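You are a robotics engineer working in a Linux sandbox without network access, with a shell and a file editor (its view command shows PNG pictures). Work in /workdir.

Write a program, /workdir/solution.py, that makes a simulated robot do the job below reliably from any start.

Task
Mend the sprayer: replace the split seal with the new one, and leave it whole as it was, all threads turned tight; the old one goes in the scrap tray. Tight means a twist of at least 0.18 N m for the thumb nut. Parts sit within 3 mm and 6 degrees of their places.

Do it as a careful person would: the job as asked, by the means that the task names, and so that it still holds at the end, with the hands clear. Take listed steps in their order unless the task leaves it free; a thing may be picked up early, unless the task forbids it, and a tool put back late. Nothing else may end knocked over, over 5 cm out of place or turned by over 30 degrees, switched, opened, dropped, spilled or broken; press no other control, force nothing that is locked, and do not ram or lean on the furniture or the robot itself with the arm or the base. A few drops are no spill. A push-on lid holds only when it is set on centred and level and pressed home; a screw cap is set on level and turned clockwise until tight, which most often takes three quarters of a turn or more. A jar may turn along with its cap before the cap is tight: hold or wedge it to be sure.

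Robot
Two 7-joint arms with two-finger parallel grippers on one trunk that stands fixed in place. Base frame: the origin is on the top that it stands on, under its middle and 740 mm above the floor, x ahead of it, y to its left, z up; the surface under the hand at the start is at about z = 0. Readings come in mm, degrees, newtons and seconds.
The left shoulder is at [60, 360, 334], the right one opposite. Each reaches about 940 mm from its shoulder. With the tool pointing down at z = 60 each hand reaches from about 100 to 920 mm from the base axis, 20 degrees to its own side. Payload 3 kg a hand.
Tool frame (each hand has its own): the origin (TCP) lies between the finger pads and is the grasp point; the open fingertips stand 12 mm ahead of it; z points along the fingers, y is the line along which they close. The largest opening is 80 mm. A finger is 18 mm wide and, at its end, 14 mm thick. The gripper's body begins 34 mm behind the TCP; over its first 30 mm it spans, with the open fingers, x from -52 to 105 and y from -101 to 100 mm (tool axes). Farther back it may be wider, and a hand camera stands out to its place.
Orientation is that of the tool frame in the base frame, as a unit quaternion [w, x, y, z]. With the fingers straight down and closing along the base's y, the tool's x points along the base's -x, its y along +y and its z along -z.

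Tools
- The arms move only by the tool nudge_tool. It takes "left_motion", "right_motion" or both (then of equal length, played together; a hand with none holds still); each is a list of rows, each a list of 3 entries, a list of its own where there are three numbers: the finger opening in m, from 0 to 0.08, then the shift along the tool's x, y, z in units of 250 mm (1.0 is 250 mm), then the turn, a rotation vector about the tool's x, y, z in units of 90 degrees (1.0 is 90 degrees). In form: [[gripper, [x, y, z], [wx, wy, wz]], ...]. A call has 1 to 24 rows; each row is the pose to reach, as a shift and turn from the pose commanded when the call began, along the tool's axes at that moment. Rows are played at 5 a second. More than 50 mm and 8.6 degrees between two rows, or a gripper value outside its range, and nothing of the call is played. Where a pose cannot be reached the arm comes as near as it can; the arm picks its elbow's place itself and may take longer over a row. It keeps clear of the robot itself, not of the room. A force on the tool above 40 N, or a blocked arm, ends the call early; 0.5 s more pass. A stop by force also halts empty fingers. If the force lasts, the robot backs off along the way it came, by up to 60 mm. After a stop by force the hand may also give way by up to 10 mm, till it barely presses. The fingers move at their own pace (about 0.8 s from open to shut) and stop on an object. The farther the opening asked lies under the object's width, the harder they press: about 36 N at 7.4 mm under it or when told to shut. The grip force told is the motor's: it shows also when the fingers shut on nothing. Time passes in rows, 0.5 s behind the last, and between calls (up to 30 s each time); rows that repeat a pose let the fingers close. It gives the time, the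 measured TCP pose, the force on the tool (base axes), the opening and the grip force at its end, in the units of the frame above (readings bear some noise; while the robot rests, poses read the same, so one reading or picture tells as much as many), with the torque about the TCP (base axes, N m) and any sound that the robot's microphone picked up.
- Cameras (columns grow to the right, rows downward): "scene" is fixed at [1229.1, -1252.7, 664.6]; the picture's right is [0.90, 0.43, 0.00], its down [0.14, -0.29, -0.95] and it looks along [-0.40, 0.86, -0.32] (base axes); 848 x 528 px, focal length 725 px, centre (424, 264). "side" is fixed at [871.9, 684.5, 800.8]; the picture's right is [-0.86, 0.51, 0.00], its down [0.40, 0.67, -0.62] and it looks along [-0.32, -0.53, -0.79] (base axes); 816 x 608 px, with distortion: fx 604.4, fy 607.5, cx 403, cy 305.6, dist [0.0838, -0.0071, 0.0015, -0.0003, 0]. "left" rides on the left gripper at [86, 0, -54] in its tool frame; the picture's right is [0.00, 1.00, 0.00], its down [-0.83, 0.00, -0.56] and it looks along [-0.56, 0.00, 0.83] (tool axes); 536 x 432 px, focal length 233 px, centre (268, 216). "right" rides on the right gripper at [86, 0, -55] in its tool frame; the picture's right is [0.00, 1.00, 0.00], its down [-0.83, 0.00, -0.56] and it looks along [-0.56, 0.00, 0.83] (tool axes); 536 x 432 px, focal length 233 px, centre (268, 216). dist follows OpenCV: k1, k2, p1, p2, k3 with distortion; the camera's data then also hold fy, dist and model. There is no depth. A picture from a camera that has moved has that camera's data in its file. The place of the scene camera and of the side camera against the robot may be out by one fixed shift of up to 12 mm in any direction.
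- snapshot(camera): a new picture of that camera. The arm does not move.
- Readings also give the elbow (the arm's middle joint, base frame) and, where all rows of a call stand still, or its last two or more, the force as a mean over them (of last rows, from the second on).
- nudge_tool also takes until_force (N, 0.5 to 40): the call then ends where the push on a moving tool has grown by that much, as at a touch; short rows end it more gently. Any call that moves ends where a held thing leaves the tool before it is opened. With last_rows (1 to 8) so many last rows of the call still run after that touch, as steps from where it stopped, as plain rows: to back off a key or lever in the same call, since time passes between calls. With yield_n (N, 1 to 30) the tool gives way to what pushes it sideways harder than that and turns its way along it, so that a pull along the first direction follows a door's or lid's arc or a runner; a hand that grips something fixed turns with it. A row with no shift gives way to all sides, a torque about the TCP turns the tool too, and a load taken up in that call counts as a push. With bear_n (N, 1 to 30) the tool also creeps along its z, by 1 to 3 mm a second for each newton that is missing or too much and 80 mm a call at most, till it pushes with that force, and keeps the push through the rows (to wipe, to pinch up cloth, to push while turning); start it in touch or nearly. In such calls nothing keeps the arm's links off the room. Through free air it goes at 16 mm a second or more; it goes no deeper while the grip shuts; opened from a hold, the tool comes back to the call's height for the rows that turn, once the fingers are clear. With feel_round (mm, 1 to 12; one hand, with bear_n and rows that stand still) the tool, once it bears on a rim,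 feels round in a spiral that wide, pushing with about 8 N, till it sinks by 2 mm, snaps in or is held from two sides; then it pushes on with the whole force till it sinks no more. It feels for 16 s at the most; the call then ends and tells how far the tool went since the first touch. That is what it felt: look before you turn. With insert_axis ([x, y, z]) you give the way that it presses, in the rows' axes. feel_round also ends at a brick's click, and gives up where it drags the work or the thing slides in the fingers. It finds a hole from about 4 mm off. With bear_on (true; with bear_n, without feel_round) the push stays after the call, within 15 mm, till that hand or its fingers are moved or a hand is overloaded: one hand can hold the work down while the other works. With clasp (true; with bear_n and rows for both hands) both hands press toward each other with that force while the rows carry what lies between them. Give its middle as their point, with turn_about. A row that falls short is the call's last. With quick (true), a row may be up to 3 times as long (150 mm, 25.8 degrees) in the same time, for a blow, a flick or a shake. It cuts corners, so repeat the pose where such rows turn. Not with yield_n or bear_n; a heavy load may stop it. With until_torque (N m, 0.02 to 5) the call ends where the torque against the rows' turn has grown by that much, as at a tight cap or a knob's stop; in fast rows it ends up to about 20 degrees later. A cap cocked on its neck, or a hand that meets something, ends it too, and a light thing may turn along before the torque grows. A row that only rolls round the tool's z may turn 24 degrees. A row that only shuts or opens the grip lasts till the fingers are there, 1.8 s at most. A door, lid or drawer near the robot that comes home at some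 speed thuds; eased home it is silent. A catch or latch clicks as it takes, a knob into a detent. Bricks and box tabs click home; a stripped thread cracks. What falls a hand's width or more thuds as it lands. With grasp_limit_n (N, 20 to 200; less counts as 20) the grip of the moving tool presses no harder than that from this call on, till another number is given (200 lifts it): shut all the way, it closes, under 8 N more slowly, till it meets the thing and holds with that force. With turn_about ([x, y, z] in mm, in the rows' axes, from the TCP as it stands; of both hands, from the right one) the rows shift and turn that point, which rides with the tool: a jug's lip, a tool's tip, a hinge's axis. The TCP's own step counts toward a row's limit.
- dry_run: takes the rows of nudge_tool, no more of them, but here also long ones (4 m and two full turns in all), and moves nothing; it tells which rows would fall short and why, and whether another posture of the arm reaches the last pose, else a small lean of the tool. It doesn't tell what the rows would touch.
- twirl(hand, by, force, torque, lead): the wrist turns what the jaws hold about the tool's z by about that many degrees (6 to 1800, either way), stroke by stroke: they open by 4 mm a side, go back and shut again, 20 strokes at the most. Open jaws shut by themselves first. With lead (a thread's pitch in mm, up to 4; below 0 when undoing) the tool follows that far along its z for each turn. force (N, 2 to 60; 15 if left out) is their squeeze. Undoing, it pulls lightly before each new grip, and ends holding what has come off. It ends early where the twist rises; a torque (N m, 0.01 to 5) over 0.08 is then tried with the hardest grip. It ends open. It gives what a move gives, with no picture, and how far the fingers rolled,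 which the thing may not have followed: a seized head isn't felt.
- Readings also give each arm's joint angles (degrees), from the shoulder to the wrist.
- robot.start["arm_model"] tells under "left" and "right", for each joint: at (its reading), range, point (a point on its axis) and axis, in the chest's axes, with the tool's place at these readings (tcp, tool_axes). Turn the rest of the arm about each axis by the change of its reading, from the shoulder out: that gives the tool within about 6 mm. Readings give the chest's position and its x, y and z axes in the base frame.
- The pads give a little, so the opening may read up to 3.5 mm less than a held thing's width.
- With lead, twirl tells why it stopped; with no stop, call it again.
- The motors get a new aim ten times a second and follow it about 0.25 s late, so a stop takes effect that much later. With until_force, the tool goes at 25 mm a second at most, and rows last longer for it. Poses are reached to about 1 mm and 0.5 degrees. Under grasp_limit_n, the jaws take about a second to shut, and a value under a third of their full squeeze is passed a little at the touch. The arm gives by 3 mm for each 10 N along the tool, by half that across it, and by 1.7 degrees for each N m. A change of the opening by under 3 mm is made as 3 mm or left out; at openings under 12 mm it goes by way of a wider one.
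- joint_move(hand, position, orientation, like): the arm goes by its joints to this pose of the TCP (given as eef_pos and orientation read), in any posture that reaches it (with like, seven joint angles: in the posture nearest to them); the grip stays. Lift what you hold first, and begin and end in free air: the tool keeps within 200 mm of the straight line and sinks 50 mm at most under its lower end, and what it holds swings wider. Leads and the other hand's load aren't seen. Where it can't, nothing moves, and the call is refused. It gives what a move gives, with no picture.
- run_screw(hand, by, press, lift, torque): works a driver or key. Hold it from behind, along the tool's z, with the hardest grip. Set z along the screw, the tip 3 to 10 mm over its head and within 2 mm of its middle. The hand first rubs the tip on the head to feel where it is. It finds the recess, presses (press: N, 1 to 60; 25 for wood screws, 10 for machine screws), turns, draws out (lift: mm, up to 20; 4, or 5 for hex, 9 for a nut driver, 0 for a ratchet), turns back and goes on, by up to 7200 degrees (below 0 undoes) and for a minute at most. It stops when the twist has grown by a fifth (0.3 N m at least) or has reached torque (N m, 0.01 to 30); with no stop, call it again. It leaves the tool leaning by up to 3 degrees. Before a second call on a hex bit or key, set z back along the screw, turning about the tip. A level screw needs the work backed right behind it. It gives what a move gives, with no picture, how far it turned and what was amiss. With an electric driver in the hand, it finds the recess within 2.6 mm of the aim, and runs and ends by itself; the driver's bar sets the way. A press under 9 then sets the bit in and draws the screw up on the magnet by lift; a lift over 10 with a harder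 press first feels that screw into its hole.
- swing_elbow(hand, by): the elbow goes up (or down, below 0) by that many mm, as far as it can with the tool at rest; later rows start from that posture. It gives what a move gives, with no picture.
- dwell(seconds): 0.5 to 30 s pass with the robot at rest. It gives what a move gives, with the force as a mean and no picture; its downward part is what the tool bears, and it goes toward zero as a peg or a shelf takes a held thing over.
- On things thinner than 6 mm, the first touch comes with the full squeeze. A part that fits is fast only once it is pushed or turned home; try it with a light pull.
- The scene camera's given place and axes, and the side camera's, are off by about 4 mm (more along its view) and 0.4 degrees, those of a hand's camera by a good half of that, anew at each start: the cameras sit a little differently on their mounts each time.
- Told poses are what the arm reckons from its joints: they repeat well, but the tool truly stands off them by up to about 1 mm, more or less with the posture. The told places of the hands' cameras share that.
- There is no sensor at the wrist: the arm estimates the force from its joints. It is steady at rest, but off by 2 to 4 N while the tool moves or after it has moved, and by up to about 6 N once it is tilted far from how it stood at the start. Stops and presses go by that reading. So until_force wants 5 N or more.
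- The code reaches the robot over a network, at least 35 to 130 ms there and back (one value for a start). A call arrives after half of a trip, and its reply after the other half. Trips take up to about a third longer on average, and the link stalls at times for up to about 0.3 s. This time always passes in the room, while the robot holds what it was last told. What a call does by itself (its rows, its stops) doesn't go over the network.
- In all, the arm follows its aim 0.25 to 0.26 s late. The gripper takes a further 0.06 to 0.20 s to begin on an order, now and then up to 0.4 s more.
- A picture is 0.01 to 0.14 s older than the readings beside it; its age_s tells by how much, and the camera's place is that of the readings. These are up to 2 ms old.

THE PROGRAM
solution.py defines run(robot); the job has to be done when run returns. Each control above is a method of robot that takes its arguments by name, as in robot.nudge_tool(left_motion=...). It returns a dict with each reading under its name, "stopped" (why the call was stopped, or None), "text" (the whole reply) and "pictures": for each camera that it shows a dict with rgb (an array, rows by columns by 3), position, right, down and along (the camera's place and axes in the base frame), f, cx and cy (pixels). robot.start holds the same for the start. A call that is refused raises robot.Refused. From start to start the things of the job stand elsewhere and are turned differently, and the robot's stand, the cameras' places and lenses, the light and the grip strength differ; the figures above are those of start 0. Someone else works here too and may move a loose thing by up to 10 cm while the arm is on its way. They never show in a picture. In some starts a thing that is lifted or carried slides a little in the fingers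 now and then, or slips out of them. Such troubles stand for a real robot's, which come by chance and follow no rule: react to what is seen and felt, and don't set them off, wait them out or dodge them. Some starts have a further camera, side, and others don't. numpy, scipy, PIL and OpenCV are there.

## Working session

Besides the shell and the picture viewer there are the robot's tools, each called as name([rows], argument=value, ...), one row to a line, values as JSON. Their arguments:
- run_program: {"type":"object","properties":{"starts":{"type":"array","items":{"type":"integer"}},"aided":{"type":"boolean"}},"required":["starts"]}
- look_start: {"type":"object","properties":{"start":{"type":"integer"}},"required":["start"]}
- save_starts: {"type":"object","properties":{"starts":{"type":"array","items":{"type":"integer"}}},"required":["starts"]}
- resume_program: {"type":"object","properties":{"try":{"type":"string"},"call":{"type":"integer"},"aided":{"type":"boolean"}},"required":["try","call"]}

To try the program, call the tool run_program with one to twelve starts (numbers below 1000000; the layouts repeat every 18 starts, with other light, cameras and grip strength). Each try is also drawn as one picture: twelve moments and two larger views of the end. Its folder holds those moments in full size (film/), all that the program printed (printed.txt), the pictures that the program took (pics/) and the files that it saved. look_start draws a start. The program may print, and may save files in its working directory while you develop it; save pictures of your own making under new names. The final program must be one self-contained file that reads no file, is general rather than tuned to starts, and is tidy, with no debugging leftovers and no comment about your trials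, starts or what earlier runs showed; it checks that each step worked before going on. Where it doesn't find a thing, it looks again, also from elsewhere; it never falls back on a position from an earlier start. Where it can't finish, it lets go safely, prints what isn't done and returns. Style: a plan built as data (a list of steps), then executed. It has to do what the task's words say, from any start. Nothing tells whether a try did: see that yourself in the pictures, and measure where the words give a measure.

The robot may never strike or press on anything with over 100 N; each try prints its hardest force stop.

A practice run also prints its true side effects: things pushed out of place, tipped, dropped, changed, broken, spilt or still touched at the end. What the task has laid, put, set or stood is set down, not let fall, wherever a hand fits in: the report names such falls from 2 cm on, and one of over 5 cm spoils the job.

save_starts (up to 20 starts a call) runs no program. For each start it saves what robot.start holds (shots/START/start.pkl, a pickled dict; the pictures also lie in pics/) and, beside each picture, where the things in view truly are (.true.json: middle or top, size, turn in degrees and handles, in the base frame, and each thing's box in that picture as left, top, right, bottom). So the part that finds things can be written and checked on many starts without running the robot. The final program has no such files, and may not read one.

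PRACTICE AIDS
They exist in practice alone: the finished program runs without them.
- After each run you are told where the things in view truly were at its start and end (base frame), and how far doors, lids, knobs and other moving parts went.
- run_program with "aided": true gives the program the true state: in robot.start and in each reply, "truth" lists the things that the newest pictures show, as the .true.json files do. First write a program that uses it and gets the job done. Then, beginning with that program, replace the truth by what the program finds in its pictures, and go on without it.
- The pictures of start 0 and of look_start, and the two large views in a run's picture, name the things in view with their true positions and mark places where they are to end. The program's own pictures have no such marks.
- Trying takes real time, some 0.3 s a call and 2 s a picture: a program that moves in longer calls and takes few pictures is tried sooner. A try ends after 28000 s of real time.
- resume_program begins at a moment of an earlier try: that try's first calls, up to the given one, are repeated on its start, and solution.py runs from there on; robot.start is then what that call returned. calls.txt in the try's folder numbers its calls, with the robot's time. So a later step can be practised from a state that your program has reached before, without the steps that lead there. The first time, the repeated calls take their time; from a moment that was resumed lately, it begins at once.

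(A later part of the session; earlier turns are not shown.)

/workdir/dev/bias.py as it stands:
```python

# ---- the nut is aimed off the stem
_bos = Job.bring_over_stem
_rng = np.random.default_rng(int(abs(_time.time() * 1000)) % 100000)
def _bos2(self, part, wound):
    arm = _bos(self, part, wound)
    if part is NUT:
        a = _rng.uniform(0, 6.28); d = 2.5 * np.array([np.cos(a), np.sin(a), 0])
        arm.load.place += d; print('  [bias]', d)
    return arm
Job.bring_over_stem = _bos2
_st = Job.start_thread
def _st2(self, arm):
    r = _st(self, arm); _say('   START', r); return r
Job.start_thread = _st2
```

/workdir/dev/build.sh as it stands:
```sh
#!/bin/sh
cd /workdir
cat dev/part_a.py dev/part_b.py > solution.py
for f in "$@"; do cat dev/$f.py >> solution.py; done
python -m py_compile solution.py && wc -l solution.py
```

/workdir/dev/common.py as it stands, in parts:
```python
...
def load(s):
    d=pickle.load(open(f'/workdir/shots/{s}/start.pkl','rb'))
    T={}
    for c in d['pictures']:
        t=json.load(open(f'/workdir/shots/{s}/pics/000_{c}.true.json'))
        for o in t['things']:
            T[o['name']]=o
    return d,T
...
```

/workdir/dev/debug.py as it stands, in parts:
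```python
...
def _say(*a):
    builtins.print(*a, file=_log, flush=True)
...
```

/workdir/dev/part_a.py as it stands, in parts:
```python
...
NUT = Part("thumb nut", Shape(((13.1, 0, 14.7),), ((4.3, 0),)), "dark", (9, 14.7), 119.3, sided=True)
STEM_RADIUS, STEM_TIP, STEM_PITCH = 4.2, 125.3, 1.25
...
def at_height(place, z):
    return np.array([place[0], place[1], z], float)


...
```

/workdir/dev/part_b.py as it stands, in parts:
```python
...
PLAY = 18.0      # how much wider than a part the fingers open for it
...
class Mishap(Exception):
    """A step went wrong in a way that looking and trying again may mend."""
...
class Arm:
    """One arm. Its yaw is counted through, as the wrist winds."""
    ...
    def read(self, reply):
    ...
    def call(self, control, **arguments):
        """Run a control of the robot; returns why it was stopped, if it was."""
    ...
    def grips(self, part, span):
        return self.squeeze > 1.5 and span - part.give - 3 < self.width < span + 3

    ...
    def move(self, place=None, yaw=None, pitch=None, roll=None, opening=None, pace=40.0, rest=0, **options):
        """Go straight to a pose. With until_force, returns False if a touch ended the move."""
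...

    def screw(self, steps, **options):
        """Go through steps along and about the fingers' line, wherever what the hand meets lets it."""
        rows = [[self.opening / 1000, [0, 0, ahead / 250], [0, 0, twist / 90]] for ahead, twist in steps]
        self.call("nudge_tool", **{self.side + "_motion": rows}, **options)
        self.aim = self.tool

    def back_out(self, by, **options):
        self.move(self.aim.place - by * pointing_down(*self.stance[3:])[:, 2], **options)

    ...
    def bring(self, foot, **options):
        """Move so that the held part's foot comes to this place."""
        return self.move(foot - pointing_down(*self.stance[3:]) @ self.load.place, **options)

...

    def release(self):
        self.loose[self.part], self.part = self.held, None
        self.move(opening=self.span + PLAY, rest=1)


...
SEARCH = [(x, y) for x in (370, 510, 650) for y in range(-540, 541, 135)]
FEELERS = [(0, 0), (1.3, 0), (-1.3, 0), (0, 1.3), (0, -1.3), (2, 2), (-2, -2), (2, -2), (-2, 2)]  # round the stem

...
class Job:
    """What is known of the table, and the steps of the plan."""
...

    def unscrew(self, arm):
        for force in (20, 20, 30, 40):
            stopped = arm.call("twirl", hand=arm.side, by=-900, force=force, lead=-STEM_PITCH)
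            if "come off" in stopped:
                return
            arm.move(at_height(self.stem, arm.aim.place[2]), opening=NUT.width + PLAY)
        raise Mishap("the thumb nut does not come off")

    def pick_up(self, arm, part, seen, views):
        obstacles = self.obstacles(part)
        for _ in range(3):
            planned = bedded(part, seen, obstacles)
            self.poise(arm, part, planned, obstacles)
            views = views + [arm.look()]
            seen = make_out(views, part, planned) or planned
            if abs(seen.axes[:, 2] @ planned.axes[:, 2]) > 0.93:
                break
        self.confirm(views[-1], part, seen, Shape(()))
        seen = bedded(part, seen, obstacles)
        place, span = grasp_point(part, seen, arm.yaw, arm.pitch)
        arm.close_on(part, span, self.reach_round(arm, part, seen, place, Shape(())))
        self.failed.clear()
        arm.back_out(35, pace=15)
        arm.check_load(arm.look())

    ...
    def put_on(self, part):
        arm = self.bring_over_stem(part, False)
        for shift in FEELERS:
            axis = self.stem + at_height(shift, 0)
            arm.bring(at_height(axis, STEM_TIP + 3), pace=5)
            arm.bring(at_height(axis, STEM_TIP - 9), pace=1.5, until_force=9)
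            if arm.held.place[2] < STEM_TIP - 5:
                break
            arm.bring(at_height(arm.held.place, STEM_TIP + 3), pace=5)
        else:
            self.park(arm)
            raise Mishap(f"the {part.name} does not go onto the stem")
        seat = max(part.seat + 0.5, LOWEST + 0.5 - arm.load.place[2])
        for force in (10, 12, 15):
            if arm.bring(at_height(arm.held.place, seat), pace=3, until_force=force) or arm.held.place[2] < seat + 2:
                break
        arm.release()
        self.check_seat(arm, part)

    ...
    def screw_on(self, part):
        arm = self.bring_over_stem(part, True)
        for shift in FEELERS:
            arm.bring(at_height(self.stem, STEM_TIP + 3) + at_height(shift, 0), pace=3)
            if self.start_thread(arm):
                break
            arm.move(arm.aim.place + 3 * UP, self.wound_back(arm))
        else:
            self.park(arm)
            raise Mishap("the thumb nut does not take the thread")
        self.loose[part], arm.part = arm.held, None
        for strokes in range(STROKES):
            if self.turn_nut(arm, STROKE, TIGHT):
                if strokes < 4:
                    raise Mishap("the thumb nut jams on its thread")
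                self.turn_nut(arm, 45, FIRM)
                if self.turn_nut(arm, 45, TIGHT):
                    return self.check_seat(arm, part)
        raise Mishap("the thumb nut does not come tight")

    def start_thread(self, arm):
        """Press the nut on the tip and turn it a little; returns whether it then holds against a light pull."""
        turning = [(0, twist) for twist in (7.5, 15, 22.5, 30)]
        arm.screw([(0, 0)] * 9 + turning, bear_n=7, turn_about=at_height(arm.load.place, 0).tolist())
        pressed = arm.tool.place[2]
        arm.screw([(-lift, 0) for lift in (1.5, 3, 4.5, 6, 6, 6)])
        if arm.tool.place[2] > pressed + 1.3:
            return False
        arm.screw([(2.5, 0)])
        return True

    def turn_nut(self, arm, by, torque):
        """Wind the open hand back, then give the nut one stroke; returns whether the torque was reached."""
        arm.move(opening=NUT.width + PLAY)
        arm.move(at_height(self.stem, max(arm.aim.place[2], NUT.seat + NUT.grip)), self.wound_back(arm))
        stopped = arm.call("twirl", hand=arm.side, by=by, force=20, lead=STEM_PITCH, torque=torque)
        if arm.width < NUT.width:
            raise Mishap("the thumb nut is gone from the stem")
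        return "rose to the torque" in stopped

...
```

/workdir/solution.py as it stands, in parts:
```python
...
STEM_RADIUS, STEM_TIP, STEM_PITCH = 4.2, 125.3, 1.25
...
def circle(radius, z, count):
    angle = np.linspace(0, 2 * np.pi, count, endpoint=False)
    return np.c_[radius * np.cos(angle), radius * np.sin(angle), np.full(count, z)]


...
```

run_program(starts=[16,17,18], aided=true)

```text
start 16: the program ran to its end; ended at 964 s after 456 calls; force stops 0; side effects: none; picture: runs/039_start16/film.png
truly, at the start (base frame, mm): spray valve middle [506.0, -28.0, 63.0], turned 90.0 degrees; new seal middle [411.0, -318.0, 21.0], turned 90.0 degrees; brass diffuser middle [506.0, 6.0, 89.0], turned 90.0 degrees; rubber bumper middle [506.0, 6.0, 101.0], turned 90.0 degrees; spray face middle [506.0, 6.0, 110.0], turned 90.0 degrees; thumb nut middle [506.0, 6.0, 126.0], turned 90.0 degrees; split seal middle [506.0, 6.0, 80.0], turned 90.0 degrees; spray scrap top [560.0, 266.0, 4.0], turned 93.0 degrees; scrap tray middle [560.0, 266.0, 14.0], turned 93.0 degrees; white parts board middle [511.0, -318.0, 8.0], turned 90.0 degrees
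truly, at the end (base frame, mm): spray valve middle [507.0, -27.0, 63.0], turned 90.0 degrees; new seal middle [506.0, 7.0, 80.0], turned 73.0 degrees; brass diffuser middle [507.0, 7.0, 89.0], turned 83.0 degrees; rubber bumper middle [507.0, 7.0, 101.0], turned 89.0 degrees; spray face middle [507.0, 7.0, 110.0], turned 88.0 degrees; thumb nut middle [506.0, 6.0, 126.0], turned -50.0 degrees; split seal middle [559.0, 266.0, 9.0], turned 90.0 degrees; spray scrap top [560.0, 266.0, 4.0], turned 93.0 degrees; white parts board middle [511.0, -318.0, 8.0], turned 90.0 degrees; scrap tray middle [560.0, 266.0, 14.0], turned 93.0 degrees
  [nut let go]
unscrew the thumb nut: the fingers missed the thumb nut
take off the diffuser: the diffuser slipped out of the fingers
  [bias] [1.4 2.1 0. ]
screw the thumb nut tight: [interrupted]
  [bias] [-2.1  1.4  0. ]
Done: the sprayer has its new seal, the thumb nut is tight, the old seal is in the tray.

start 17: the program ran to its end; ended at 1338 s after 632 calls; force stops 1, the hardest at 40 N; side effects: none; picture: runs/039_start17/film.png
truly, at the start (base frame, mm): spray valve middle [495.0, -20.0, 63.0], turned 93.0 degrees; new seal middle [417.0, -316.0, 21.0], turned 93.0 degrees; brass diffuser middle [494.0, 13.0, 89.0], turned 93.0 degrees; rubber bumper middle [494.0, 13.0, 101.0], turned 93.0 degrees; spray face middle [494.0, 13.0, 110.0], turned 93.0 degrees; thumb nut middle [494.0, 13.0, 126.0], turned 93.0 degrees; split seal middle [494.0, 13.0, 80.0], turned 93.0 degrees; spray scrap top [614.0, 217.0, 4.0], turned 104.0 degrees; scrap tray middle [614.0, 217.0, 14.0], turned 104.0 degrees; white parts board middle [517.0, -310.0, 8.0], turned 93.0 degrees; sprayer leaflet middle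 [220.0, 27.0, 133.0], turned 96.0 degrees
truly, at the end (base frame, mm): spray valve middle [483.0, -28.0, 63.0], turned 108.0 degrees; new seal middle [473.0, 4.0, 79.0], turned 78.0 degrees; brass diffuser middle [473.0, 4.0, 89.0], turned 84.0 degrees; rubber bumper middle [474.0, 4.0, 101.0], turned 105.0 degrees; spray face middle [473.0, 4.0, 110.0], turned 109.0 degrees; thumb nut middle [473.0, 4.0, 126.0], turned -77.0 degrees; split seal middle [612.0, 218.0, 9.0], turned 108.0 degrees; spray scrap top [614.0, 217.0, 4.0], turned 104.0 degrees; white parts board middle [517.0, -310.0, 8.0], turned 93.0 degrees; scrap tray middle [614.0, 217.0, 14.0], turned 104.0 degrees
  [nut let go]
unscrew the thumb nut: the fingers missed the thumb nut
unscrew the thumb nut: the thumb nut does not come off
unscrew the thumb nut: the thumb nut does not come off
put on the diffuser: the diffuser slipped out of the fingers
put on the diffuser: the diffuser slipped out of the fingers
put on the spray face: the spray face is no longer where it was
  [bias] [-2.4 -0.8  0. ]
screw the thumb nut tight: [interrupted]
  [bias] [-2.1 -1.3  0. ]
screw the thumb nut tight: the thumb nut does not take the thread
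screw the thumb nut tight: the thumb nut slipped out of the fingers
  [bias] [-2.2  1.1  0. ]
Done: the sprayer has its new seal, the thumb nut is tight, the old seal is in the tray.

start 18: the program ran to its end; ended at 967 s after 435 calls; force stops 0; side effects: none; picture: runs/039_start18/film.png
truly, at the start (base frame, mm): spray valve middle [572.0, 91.0, 63.0], turned 88.0 degrees; new seal middle [469.0, -197.0, 21.0], turned 88.0 degrees; brass diffuser middle [573.0, 125.0, 89.0], turned 88.0 degrees; rubber bumper middle [573.0, 125.0, 101.0], turned 88.0 degrees; spray face middle [573.0, 125.0, 110.0], turned 88.0 degrees; thumb nut middle [573.0, 125.0, 126.0], turned 88.0 degrees; split seal middle [573.0, 125.0, 80.0], turned 88.0 degrees; spray scrap top [589.0, 416.0, 4.0], turned 62.0 degrees; scrap tray middle [589.0, 416.0, 14.0], turned 62.0 degrees; white parts board middle [569.0, -199.0, 8.0], turned 88.0 degrees
truly, at the end (base frame, mm): spray valve middle [571.0, 92.0, 63.0], turned 89.0 degrees; new seal middle [572.0, 125.0, 79.0], turned 85.0 degrees; brass diffuser middle [572.0, 125.0, 89.0], turned 87.0 degrees; rubber bumper middle [571.0, 125.0, 101.0], turned 87.0 degrees; spray face middle [572.0, 125.0, 110.0], turned 81.0 degrees; thumb nut middle [572.0, 125.0, 126.0], turned -16.0 degrees; split seal middle [588.0, 417.0, 9.0], turned 89.0 degrees; spray scrap top [589.0, 416.0, 4.0], turned 62.0 degrees; scrap tray middle [589.0, 416.0, 14.0], turned 62.0 degrees; white parts board middle [569.0, -200.0, 8.0], turned 89.0 degrees
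  [nut let go]
unscrew the thumb nut: the fingers missed the thumb nut
  [bias] [1.6 2.  0. ]
screw the thumb nut tight: [interrupted]
  [bias] [1.5 2.  0. ]
Done: the sprayer has its new seal, the thumb nut is tight, the old seal is in the tray.
```

```bash
cd /workdir; for s in 17 16 18; do echo "#### $s"; awk '/nut let go/{f=1} /===== take off the spray face/{f=0} f' runs/039_start$s/log.txt | grep "twirl\|seen_on\|^##" | sed 's/ r twirl aim//' | cut -c1-230 | head -24; done; awk '/===== screw/{f=1} f' runs/039_start17/log.txt | grep -B2 "START\|^##" | grep "START\|^##\|\[180 \|\[150" | sed 's/ r nudge aim//; s/ q \[.*//' | awk '/START/{printf "%s ", $2; next} /^##/{print; next}'
```

```text
#### 17
##   [nut let go]
## unscrew the thumb nut: the fingers missed the thumb nut
      fit seen_on_stem n2 r4.2 [492.8  13.8   0. ] -> [493.2  13.7   0. ] tilt 0 q 0.56 e 117
      fit seen_on_stem n2 r17.6 [492.8  13.8   0. ] -> [493.2  13.8   0. ] tilt 0 q 0.78 e 215
      seen_on_stem thumb nut: [494.7  13.9 122.4] tilt 0 q 0.82 e 66 stem [493.2  13.8   0. ] (0.5s)
      fit seen_on_stem n2 r4.2 [493.2  13.8   0. ] -> [493.2  13.9   0. ] tilt 0 q 0.55 e 115
      fit seen_on_stem n2 r17.6 [493.2  13.8   0. ] -> [493.2  13.9   0. ] tilt 0 q 0.77 e 208
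      seen_on_stem thumb nut: [492.6  14.  124.9] tilt 0 q 0.81 e 66 stem [493.2  13.9   0. ] (0.5s)
 278.1 [493.3  14.  139. ] [0 0 0] err [ 0.1 -1.1 12.7] w 0.0/31.2 F [-0.4 -0.6  0.8] q [ 15  25 -18] -660.0 the force on the tool passed its limit at 40 N (the readings
 283.2 [493.2  13.9 151.7] [68  0  0] err [ 0.1 -0.3 -0.1] w 0.0/18.9 F [-0.9  0.5 -0.2] q [ 15  25 -17] 0.0 the jaws are shut, and hold nothing
 287.8 [493.2  13.8 151.6] [68  0  0] err [ 0.  -0.2 -0.1] w 0.0/15.9 F [-0.4  0.7  0.1] q [ 15  25 -17] 0.0 the jaws are shut, and hold nothing
 291.5 [493.2  14.  151.5] [68  0  0] err [ 0.  0. -0.] w 0.0/30.1 F [-0.4  0.2 -0.2] q [ 15  25 -17] 0.0 the jaws are shut, and hold nothing
## unscrew the thumb nut: the thumb nut does not come off
      fit seen_on_stem n2 r4.2 [493.2  13.9   0. ] -> [492.6  13.7   0. ] tilt 0 q 0.56 e 118
      fit seen_on_stem n2 r17.6 [493.2  13.9   0. ] -> [492.6  13.7   0. ] tilt 0 q 0.78 e 212
      seen_on_stem thumb nut: [493.9  13.7 122.8] tilt 0 q 0.80 e 64 stem [492.6  13.7   0. ] (0.5s)
      fit seen_on_stem n2 r4.2 [492.6  13.7   0. ] -> [492.5  13.7   0. ] tilt 0 q 0.55 e 117
      fit seen_on_stem n2 r17.6 [492.6  13.7   0. ] -> [492.5  13.7   0. ] tilt 0 q 0.77 e 207
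      seen_on_stem thumb nut: [494.   13.8 122.8] tilt 0 q 0.82 e 67 stem [492.5  13.7   0. ] (0.4s)
 339.0 [492.5  13.7 136.6] [0 0 0] err [ 6.4  1.7 -3.6] w 0.0/30.8 F [0.1 0.6 1.6] q [  -7   49 -147] -271.0 the grip shut on nothing
 343.0 [492.4  13.7 133.1] [213   0   0] err [5.7 2.3 0.5] w 0.8/0.0 F [1.2 2.2 1.4] q [  -8   49 -147] 0.0 the grip shut on nothing
 346.6 [492.5  13.7 133.7] [213   0   0] err [4.1 2.7 1.1] w 0.0/7.0 F [3.6 2.4 1.3] q [  -8   49 -147] 0.0 the grip shut on nothing
 350.8 [492.4  13.4 134.5] [213   0   0] err [ 1.   1.1 -0.1] w 0.0/29.3 F [-0.9  0.2  0.3] q [  -8   49 -147] 0.0 the jaws are shut, and hold nothing
## unscrew the thumb nut: the thumb nut does not come off
#### 16
##   [nut let go]
## unscrew the thumb nut: the fingers missed the thumb nut
      fit seen_on_stem n2 r4.2 [506.1   6.7   0. ] -> [506.2   6.8   0. ] tilt 0 q 0.54 e 106
      fit seen_on_stem n2 r17.6 [506.1   6.7   0. ] -> [506.2   6.9   0. ] tilt 0 q 0.77 e 208
      seen_on_stem thumb nut: [507.3   7.1 122.9] tilt 0 q 0.79 e 62 stem [506.2   6.9   0. ] (0.5s)
      fit seen_on_stem n2 r4.2 [506.2   6.9   0. ] -> [506.1   6.7   0. ] tilt 0 q 0.53 e 101
      fit seen_on_stem n2 r17.6 [506.2   6.9   0. ] -> [506.2   6.7   0. ] tilt 0 q 0.76 e 201
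      seen_on_stem thumb nut: [507.3   7.  122.7] tilt 0 q 0.79 e 62 stem [506.2   6.7   0. ] (0.5s)
 226.4 [506.    6.8 136.8] [0 0 0] err [ 0.3 -1.3  5.9] w 25.2/34.9 F [ 1.3  0.6 -0.9] q [ -16   58 -192] -261.0 it has come off its thread and is still held
#### 18
##   [nut let go]
## unscrew the thumb nut: the fingers missed the thumb nut
      fit seen_on_stem n2 r4.2 [572.8 124.4   0. ] -> [572.6 124.7   0. ] tilt 0 q 0.55 e 114
      fit seen_on_stem n2 r17.6 [572.8 124.4   0. ] -> [572.6 124.7   0. ] tilt 0 q 0.79 e 208
      seen_on_stem thumb nut: [574.  124.6 122.7] tilt 0 q 0.81 e 56 stem [572.6 124.7   0. ] (0.5s)
      fit seen_on_stem n2 r4.2 [572.6 124.7   0. ] -> [572.7 124.7   0. ] tilt 0 q 0.55 e 113
      fit seen_on_stem n2 r17.6 [572.6 124.7   0. ] -> [572.7 124.7   0. ] tilt 0 q 0.80 e 213
      seen_on_stem thumb nut: [574.2 124.6 122.3] tilt 0 q 0.79 e 54 stem [572.7 124.7   0. ] (0.4s)
 217.0 [572.7 124.9 136.2] [0 0 0] err [-0.2  0.   5.5] w 26.2/17.3 F [-0.2  0.4  0.1] q [   7   47 -194] -260.0 it has come off its thread and is still held
##   [bias] [-2.4 -0.8  0. ]
False False True ## screw the thumb nut tight: [interrupted]
##   [bias] [-2.1 -1.3  0. ]
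False False False False False False False False False ## screw the thumb nut tight: the thumb nut does not take the thread
## screw the thumb nut tight: the thumb nut slipped out of the fingers
##   [bias] [-2.2  1.1  0. ]
True ## Done: the sprayer has its new seal, the thumb nut is tight, the old seal is in the tray.
```

```bash
cd /workdir; python - <<'E'
s=open('dev/part_b.py').read()
old=s[s.index("    def screw(self, steps, **options):"):s.index("    def back_out(self, by, **options):")]
s=s.replace(old,'')
s=s.replace('''    def release(self):
''','''    def tries_fast(self, twist, about):
        """Press on what the fingers hold and turn it a little; returns whether it then resists a light pull."""
        def play(steps, **options):
            rows = [[0, [0, 0, ahead / 250], [0, 0, angle / 90]] for ahead, angle in steps]
            self.call("nudge_tool", **{self.side + "_motion": rows}, **options)
            self.aim = self.tool
            return self.tool.place[2]

        turning = [(0, angle) for angle in np.r_[np.zeros(8), np.linspace(0, twist, 5)]]
        pressed = play(turning, bear_n=7, turn_about=[*about[:2], 0])
        if play([(-lift, 0) for lift in (1.5, 3, 4.5, 6, 6, 6)]) > pressed + 1.3:
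            return False
        play([(2.5, 0)])
        return True

    def release(self):
''')
old=s[s.index("    def start_thread(self, arm):"):s.index("    def turn_nut(self, arm, by, torque):")]
s=s.replace(old,'')
s=s.replace("            if self.start_thread(arm):\n","            if arm.tries_fast(30, arm.load.place):\n")
old=s[s.index("    def unscrew(self, arm):"):s.index("    def pick_up(self, arm, part, seen, views):")]
new='''    def unscrew(self, arm):
        """Turn the nut between the fingers until it is off its thread."""
        if arm.aim.place[2] > NUT.seat + NUT.grip + 2:  # so high up it may only rest on the tip
            arm.move(opening=0, rest=4, grasp_limit_n=32)
            if not arm.grips(NUT, NUT.width) or not arm.tries_fast(-30, (0, 0)):
                return
        for force in (20, 20, 30, 40):
            if "come off" in arm.call("twirl", hand=arm.side, by=-900, force=force, lead=-STEM_PITCH):
                return
            if arm.width < NUT.width:
                break
            arm.move(at_height(self.stem, arm.aim.place[2]), opening=NUT.width + PLAY)
        raise Mishap("the thumb nut does not come off")

'''
s=s.replace(old,new)
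open('dev/part_b.py','w').write(s)
b=open('dev/bias.py').read()
b=b[:b.index("_st = Job.start_thread")]+'''_st = Arm.tries_fast
def _st2(self, *a):
    r = _st(self, *a); _say('   START', a[0], r); return r
Arm.tries_fast = _st2
'''
open('dev/bias.py','w').write(b)
E
dev/build.sh debug nutloss bias
```

```text
1459 solution.py
```

run_program(starts=[17,14,19], aided=true)

```text
start 17: the program ran to its end; ended at 937 s after 421 calls; force stops 0; side effects: none; picture: runs/040_start17/film.png
truly, at the start (base frame, mm): spray valve middle [495.0, -20.0, 63.0], turned 93.0 degrees; new seal middle [417.0, -316.0, 21.0], turned 93.0 degrees; brass diffuser middle [494.0, 13.0, 89.0], turned 93.0 degrees; rubber bumper middle [494.0, 13.0, 101.0], turned 93.0 degrees; spray face middle [494.0, 13.0, 110.0], turned 93.0 degrees; thumb nut middle [494.0, 13.0, 126.0], turned 93.0 degrees; split seal middle [494.0, 13.0, 80.0], turned 93.0 degrees; spray scrap top [614.0, 217.0, 4.0], turned 104.0 degrees; scrap tray middle [614.0, 217.0, 14.0], turned 104.0 degrees; white parts board middle [517.0, -310.0, 8.0], turned 93.0 degrees; sprayer leaflet middle [220.0, 27.0, 133.0], turned 96.0 degrees
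truly, at the end (base frame, mm): spray valve middle [493.0, -20.0, 63.0], turned 95.0 degrees; new seal middle [491.0, 13.0, 80.0], turned 80.0 degrees; brass diffuser middle [490.0, 12.0, 89.0], turned 95.0 degrees; rubber bumper middle [490.0, 13.0, 101.0], turned 95.0 degrees; spray face middle [490.0, 13.0, 110.0], turned 95.0 degrees; thumb nut middle [490.0, 13.0, 126.0], turned 24.0 degrees; split seal middle [611.0, 218.0, 9.0], turned 101.0 degrees; spray scrap top [614.0, 217.0, 4.0], turned 104.0 degrees; white parts board middle [517.0, -310.0, 8.0], turned 93.0 degrees; scrap tray middle [614.0, 217.0, 14.0], turned 104.0 degrees
  [nut let go]
unscrew the thumb nut: the fingers missed the thumb nut
  [bias] [-0.9 -2.3  0. ]
screw the thumb nut tight: [interrupted]
  [bias] [ 2.  -1.5  0. ]
Done: the sprayer has its new seal, the thumb nut is tight, the old seal is in the tray.

start 14: the program ran to its end; ended at 1152 s after 540 calls; force stops 0; side effects: none; picture: runs/040_start14/film.png
truly, at the start (base frame, mm): spray valve middle [541.0, 50.0, 63.0], turned 81.0 degrees; new seal middle [401.0, -221.0, 21.0], turned 81.0 degrees; brass diffuser middle [547.0, 83.0, 89.0], turned 81.0 degrees; rubber bumper middle [547.0, 83.0, 101.0], turned 81.0 degrees; spray face middle [547.0, 83.0, 110.0], turned 81.0 degrees; thumb nut middle [547.0, 83.0, 126.0], turned 81.0 degrees; split seal middle [547.0, 83.0, 80.0], turned 81.0 degrees; spray scrap top [560.0, 325.0, 4.0], turned 65.0 degrees; white parts board middle [500.0, -237.0, 8.0], turned 81.0 degrees; scrap tray middle [560.0, 325.0, 14.0], turned 65.0 degrees; sprayer leaflet middle [174.0, 14.0, 133.0], turned 94.0 degrees
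truly, at the end (base frame, mm): spray valve middle [542.0, 50.0, 63.0], turned 81.0 degrees; new seal middle [548.0, 83.0, 79.0], turned 105.0 degrees; brass diffuser middle [548.0, 83.0, 89.0], turned 70.0 degrees; rubber bumper middle [547.0, 83.0, 101.0], turned 77.0 degrees; spray face middle [547.0, 83.0, 110.0], turned 76.0 degrees; thumb nut middle [547.0, 84.0, 126.0], turned -9.0 degrees; split seal middle [557.0, 326.0, 9.0], turned 71.0 degrees; spray scrap top [560.0, 325.0, 4.0], turned 65.0 degrees; scrap tray middle [560.0, 325.0, 14.0], turned 65.0 degrees; white parts board middle [500.0, -236.0, 8.0], turned 81.0 degrees
  [nut let go]
unscrew the thumb nut: the fingers missed the thumb nut
put on the new seal: the new seal slipped out of the fingers
  [bias] [0.5 2.5 0. ]
screw the thumb nut tight: [interrupted]
  [bias] [-2.4  0.8  0. ]
screw the thumb nut tight: the thumb nut does not take the thread
  [bias] [ 2.3 -1.   0. ]
Done: the sprayer has its new seal, the thumb nut is tight, the old seal is in the tray.

start 19: the program ran to its end; ended at 1002 s after 438 calls; force stops 0; side effects: none; picture: runs/040_start19/film.png
truly, at the start (base frame, mm): spray valve middle [528.0, -46.0, 63.0], turned 90.0 degrees; new seal middle [430.0, -336.0, 21.0], turned 90.0 degrees; brass diffuser middle [528.0, -13.0, 89.0], turned 90.0 degrees; rubber bumper middle [528.0, -13.0, 101.0], turned 90.0 degrees; spray face middle [528.0, -13.0, 110.0], turned 90.0 degrees; thumb nut middle [528.0, -13.0, 126.0], turned 90.0 degrees; split seal middle [528.0, -13.0, 80.0], turned 90.0 degrees; spray scrap top [588.0, 260.0, 4.0], turned 90.0 degrees; scrap tray middle [588.0, 260.0, 14.0], turned 90.0 degrees; white parts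 board middle [530.0, -337.0, 8.0], turned 90.0 degrees; sprayer leaflet middle [223.0, 22.0, 133.0], turned 88.0 degrees
truly, at the end (base frame, mm): spray valve middle [527.0, -46.0, 63.0], turned 89.0 degrees; new seal middle [528.0, -12.0, 79.0], turned 79.0 degrees; brass diffuser middle [527.0, -12.0, 89.0], turned 89.0 degrees; rubber bumper middle [527.0, -12.0, 101.0], turned 87.0 degrees; spray face middle [528.0, -13.0, 110.0], turned 81.0 degrees; thumb nut middle [528.0, -13.0, 126.0], turned 5.0 degrees; split seal middle [587.0, 258.0, 9.0], turned 90.0 degrees; spray scrap top [588.0, 260.0, 4.0], turned 90.0 degrees; white parts board middle [530.0, -337.0, 8.0], turned 90.0 degrees; scrap tray middle [588.0, 260.0, 14.0], turned 90.0 degrees
  [nut let go]
unscrew the thumb nut: the fingers missed the thumb nut
put on the diffuser: the diffuser is no longer where it was
  [bias] [2.5 0.3 0. ]
screw the thumb nut tight: [interrupted]
  [bias] [2.2 1.3 0. ]
Done: the sprayer has its new seal, the thumb nut is tight, the old seal is in the tray.
```

```bash
cd /workdir; for s in 17 14 19; do echo "#### $s"; grep "START\|^##" runs/040_start$s/log.txt | awk '/START/{printf "%s:%s ", $2, $3; next} /^##/{print; next}'; done;  awk '/bias\] \[-2.4/{f=1} /does not take/{f=0} f' runs/040_start14/log.txt | grep -B2 "START" | grep -v "START\|^--" | sed 's/ r nudge aim//; s/ q \[.*//' | cut -c1-120
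```

```text
#### 17
##   [nut let go]
## unscrew the thumb nut: the fingers missed the thumb nut
-30:False ##   [bias] [-0.9 -2.3  0. ]
30:False 30:False 30:True ## screw the thumb nut tight: [interrupted]
##   [bias] [ 2.  -1.5  0. ]
30:True ## Done: the sprayer has its new seal, the thumb nut is tight, the old seal is in the tray.
#### 14
##   [nut let go]
## unscrew the thumb nut: the fingers missed the thumb nut
-30:False ## put on the new seal: the new seal slipped out of the fingers
##   [bias] [0.5 2.5 0. ]
30:False 30:False 30:False 30:False 30:True ## screw the thumb nut tight: [interrupted]
##   [bias] [-2.4  0.8  0. ]
30:False 30:False 30:False 30:False 30:False 30:False 30:False 30:False 30:False ## screw the thumb nut tight: the thumb nut does not take the thread
##   [bias] [ 2.3 -1.   0. ]
30:True ## Done: the sprayer has its new seal, the thumb nut is tight, the old seal is in the tray.
#### 19
##   [nut let go]
## unscrew the thumb nut: the fingers missed the thumb nut
-30:False ## put on the diffuser: the diffuser is no longer where it was
##   [bias] [2.5 0.3 0. ]
30:True ## screw the thumb nut tight: [interrupted]
##   [bias] [2.2 1.3 0. ]
30:True ## Done: the sprayer has its new seal, the thumb nut is tight, the old seal is in the tray.
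 781.6 [550.1  84.9 142. ] [180   0   0] err [ 0.6 -2.1 -4.2] w 25.4/29.6 F [2.4 0.5 7.2]
 783.3 [550.7  82.8 137.8] [150   0   0] err [-1.1 -0.4  2.2] w 25.4/30.2 F [ 1.1  0.1 -0.5]
 789.0 [551.3  85.  141.9] [180   0   0] err [ 0.3 -2.6 -4.2] w 25.4/29.9 F [ 0.6 -1.1  7. ]
 790.8 [551.6  82.4 137.7] [150   0   0] err [-1.  -0.1  2.9] w 25.4/29.5 F [ 0.7 -0.9  0.2]
 796.3 [548.5  85.  141.9] [180   0   0] err [ 0.8 -2.3 -4.1] w 25.4/29.5 F [-0.8 -1.3  7.8]
 798.0 [549.3  82.7 137.8] [149   0   0] err [-1.6 -0.5  2.2] w 25.4/29.6 F [ 1.2 -0.3  0.2]
 803.7 [550.1  86.4 142. ] [180   0   0] err [ 0.9 -2.5 -4.2] w 25.4/29.4 F [1.1 0.6 6.1]
 805.5 [551.   83.9 137.8] [150   0   0] err [-1.3 -0.1  2.8] w 25.4/29.7 F [ 0.2  0.5 -0.7]
 810.8 [549.9  83.7 142. ] [180   0   0] err [ 0.8 -2.1 -4.4] w 25.4/29.3 F [ 0.9 -0.6  7.9]
 812.5 [550.7  81.6 137.6] [150   0   0] err [-1.4 -0.3  2.3] w 25.4/29.9 F [ 2.2  1.7 -0.5]
 818.4 [552.2  87.  142.2] [180   0   0] err [ 0.9 -2.3 -4.5] w 25.4/29.7 F [ 1.4 -1.1  7.1]
 820.2 [553.1  84.7 137.7] [150   0   0] err [-1.3 -0.2  1.9] w 25.4/29.3 F [ 1.1  0.8 -1.1]
 825.9 [547.9  83.  142.2] [180   0   0] err [-0.3 -2.  -4.6] w 25.4/29.5 F [-0.7  0.1  5.9]
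 827.6 [547.6  81.  137.6] [150   0   0] err [-0.1 -1.2  2.6] w 25.4/29.2 F [ 1.5  0.2 -0.8]
 833.3 [552.1  82.9 141.7] [180   0   0] err [ 0.6 -1.5 -4.2] w 25.4/29.5 F [ 0.9 -1.5  7.5]
 835.1 [552.7  81.4 137.5] [150   0   0] err [-0.9 -0.5  2.1] w 25.4/29.7 F [ 0.1  0.4 -0.5]
 840.8 [548.1  86.8 142. ] [179   0   0] err [ 0.2 -1.2 -4.3] w 25.4/29.1 F [4.4 1.2 5.6]
 842.5 [548.3  85.6 137.7] [150   0   0] err [-0.8 -1.2  2.4] w 25.4/30.3 F [1.3 0.7 0.4]
```

```bash
cd /workdir; python - <<'E'
s=open('dev/part_b.py').read()
s=s.replace("FEELERS = [(0, 0), (1.3, 0), (-1.3, 0), (0, 1.3), (0, -1.3), (2, 2), (-2, -2), (2, -2), (-2, 2)]  # round the stem",
"FEELERS = np.vstack([np.zeros(3), circle(1.4, 0, 6), circle(2.7, 0, 10)])  # shifts that seek the stem's tip")
s=s.replace('''        for shift in FEELERS:
            axis = self.stem + at_height(shift, 0)
''','''        for axis in self.stem + FEELERS:
''')
s=s.replace('''        for shift in FEELERS:
            arm.bring(at_height(self.stem, STEM_TIP + 3) + at_height(shift, 0), pace=3)
''','''        for axis in self.stem + FEELERS:
            arm.bring(at_height(axis, STEM_TIP + 3), pace=3)
''')
open('dev/part_b.py','w').write(s)
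E
dev/build.sh; awk 'length>120' solution.py; python -m pyflakes solution.py 2>&1 | head; sed -n '/def seen_on_stem/,/def spottings/p;/def put_on/,/-- between/p' solution.py
```

```text
1370 solution.py
python3.13: No module named pyflakes
    def seen_on_stem(self, arm, part, yaw=0.0):
        """Look at the stem, following the valve if it has moved; the part's pose if it is on it, else None."""
        for _ in range(2):
            views = [self.view_of(arm, self.stem, back, yaw=yaw) for back in (0, 60)]
            heads = (self.head, self.head + [part])
            head = best_of(fit(views, head_shape(parts), Pose(self.stem), (7, 7, 0)) for parts in heads)
            if head:
                self.stem = head.place
                break
            if not any(self.spot_head(views[-1], self.stem, 140, parts) for parts in heads):
                break
        stem = Shape(()) if part is NUT else stem_shape(self.head + [part])
        found = [fit(views, part.shape, Pose(at_height(self.stem, z)), (1, 1, 2.5), around=stem)
                 for z in np.arange(part.seat, STEM_TIP + 3, 6)]
        return best_of(s for s in found if shows_colour(views[0], part, s) and apart(s.place, self.stem) < 4)

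    def spottings(self, arm, part):
    def put_on(self, part):
        arm = self.bring_over_stem(part, False)
        for axis in self.stem + FEELERS:
            arm.bring(at_height(axis, STEM_TIP + 3), pace=5)
            arm.bring(at_height(axis, STEM_TIP - 9), pace=1.5, until_force=9)
            if arm.held.place[2] < STEM_TIP - 5:
                break
            arm.bring(at_height(arm.held.place, STEM_TIP + 3), pace=5)
        else:
            self.park(arm)
            raise Mishap(f"the {part.name} does not go onto the stem")
        seat = max(part.seat + 0.5, LOWEST + 0.5 - arm.load.place[2])
        for force in (10, 12, 15):
            if arm.bring(at_height(arm.held.place, seat), pace=3, until_force=force) or arm.held.place[2] < seat + 2:
                break
        arm.release()
        self.check_seat(arm, part)

    def check_seat(self, arm, part):
        seen = self.seen_on_stem(arm, part, arm.yaw)
        if not seen or not -4 < seen.place[2] - part.seat < 3:
            raise Mishap(f"the {part.name} does not sit in its place")
        self.head.append(part)
        del self.loose[part]

    def wound_back(self, arm):
        """The yaw from which the wrist has a whole stroke to go, clockwise."""
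        return 180.0 if arm is self.right else 30.0

    def screw_on(self, part):
        arm = self.bring_over_stem(part, True)
        for axis in self.stem + FEELERS:
            arm.bring(at_height(axis, STEM_TIP + 3), pace=3)
            if arm.tries_fast(30, arm.load.place):
                break
            arm.move(arm.aim.place + 3 * UP, self.wound_back(arm))
        else:
            self.park(arm)
            raise Mishap("the thumb nut does not take the thread")
        self.loose[part], arm.part = arm.held, None
        for strokes in range(STROKES):
            if self.turn_nut(arm, STROKE, TIGHT):
                if strokes < 4:
                    raise Mishap("the thumb nut jams on its thread")
                self.turn_nut(arm, 45, FIRM)
                if self.turn_nut(arm, 45, TIGHT):
                    return self.check_seat(arm, part)
        raise Mishap("the thumb nut does not come tight")

    def turn_nut(self, arm, by, torque):
        """Wind the open hand back, then give the nut one stroke; returns whether the torque was reached."""
        arm.move(opening=NUT.width + PLAY)
        arm.move(at_height(self.stem, max(arm.aim.place[2], NUT.seat + NUT.grip)), self.wound_back(arm))
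        stopped = arm.call("twirl", hand=arm.side, by=by, force=20, lead=STEM_PITCH, torque=torque)
        if arm.width < NUT.width:
            raise Mishap("the thumb nut is gone from the stem")
        return "rose to the torque" in stopped

    # -- between and after the steps
```

run_program(starts=[2001])

```text
start 2001: the program ran to its end; ended at 738 s after 359 calls; force stops 0; side effects: none; picture: runs/041_start2001/film.png
truly, at the start (base frame, mm): spray valve middle [534.0, -137.0, 63.0], turned 91.0 degrees; new seal middle [442.0, -429.0, 21.0], turned 91.0 degrees; brass diffuser middle [534.0, -104.0, 89.0], turned 91.0 degrees; rubber bumper middle [534.0, -104.0, 101.0], turned 91.0 degrees; spray face middle [534.0, -104.0, 110.0], turned 91.0 degrees; thumb nut middle [534.0, -104.0, 126.0], turned 91.0 degrees; split seal middle [534.0, -104.0, 80.0], turned 91.0 degrees; spray scrap top [510.0, 200.0, 4.0], turned 109.0 degrees; scrap tray middle [510.0, 200.0, 14.0], turned 109.0 degrees; white parts board middle [542.0, -428.0, 8.0], turned 91.0 degrees
truly, at the end (base frame, mm): spray valve middle [534.0, -137.0, 63.0], turned 91.0 degrees; new seal middle [533.0, -104.0, 79.0], turned 90.0 degrees; brass diffuser middle [533.0, -104.0, 89.0], turned 90.0 degrees; rubber bumper middle [533.0, -104.0, 101.0], turned 90.0 degrees; spray face middle [533.0, -103.0, 110.0], turned 89.0 degrees; thumb nut middle [534.0, -104.0, 126.0], turned 47.0 degrees; split seal middle [506.0, 201.0, 9.0], turned 90.0 degrees; spray scrap top [510.0, 200.0, 4.0], turned 109.0 degrees; white parts board middle [542.0, -428.0, 8.0], turned 91.0 degrees; scrap tray middle [510.0, 200.0, 14.0], turned 109.0 degrees
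Done: the sprayer has its new seal, the thumb nut is tight, the old seal is in the tray.
```

```bash
cd /workdir; cp solution.py dev/clean_v2.py
```

```text
(no output)
```

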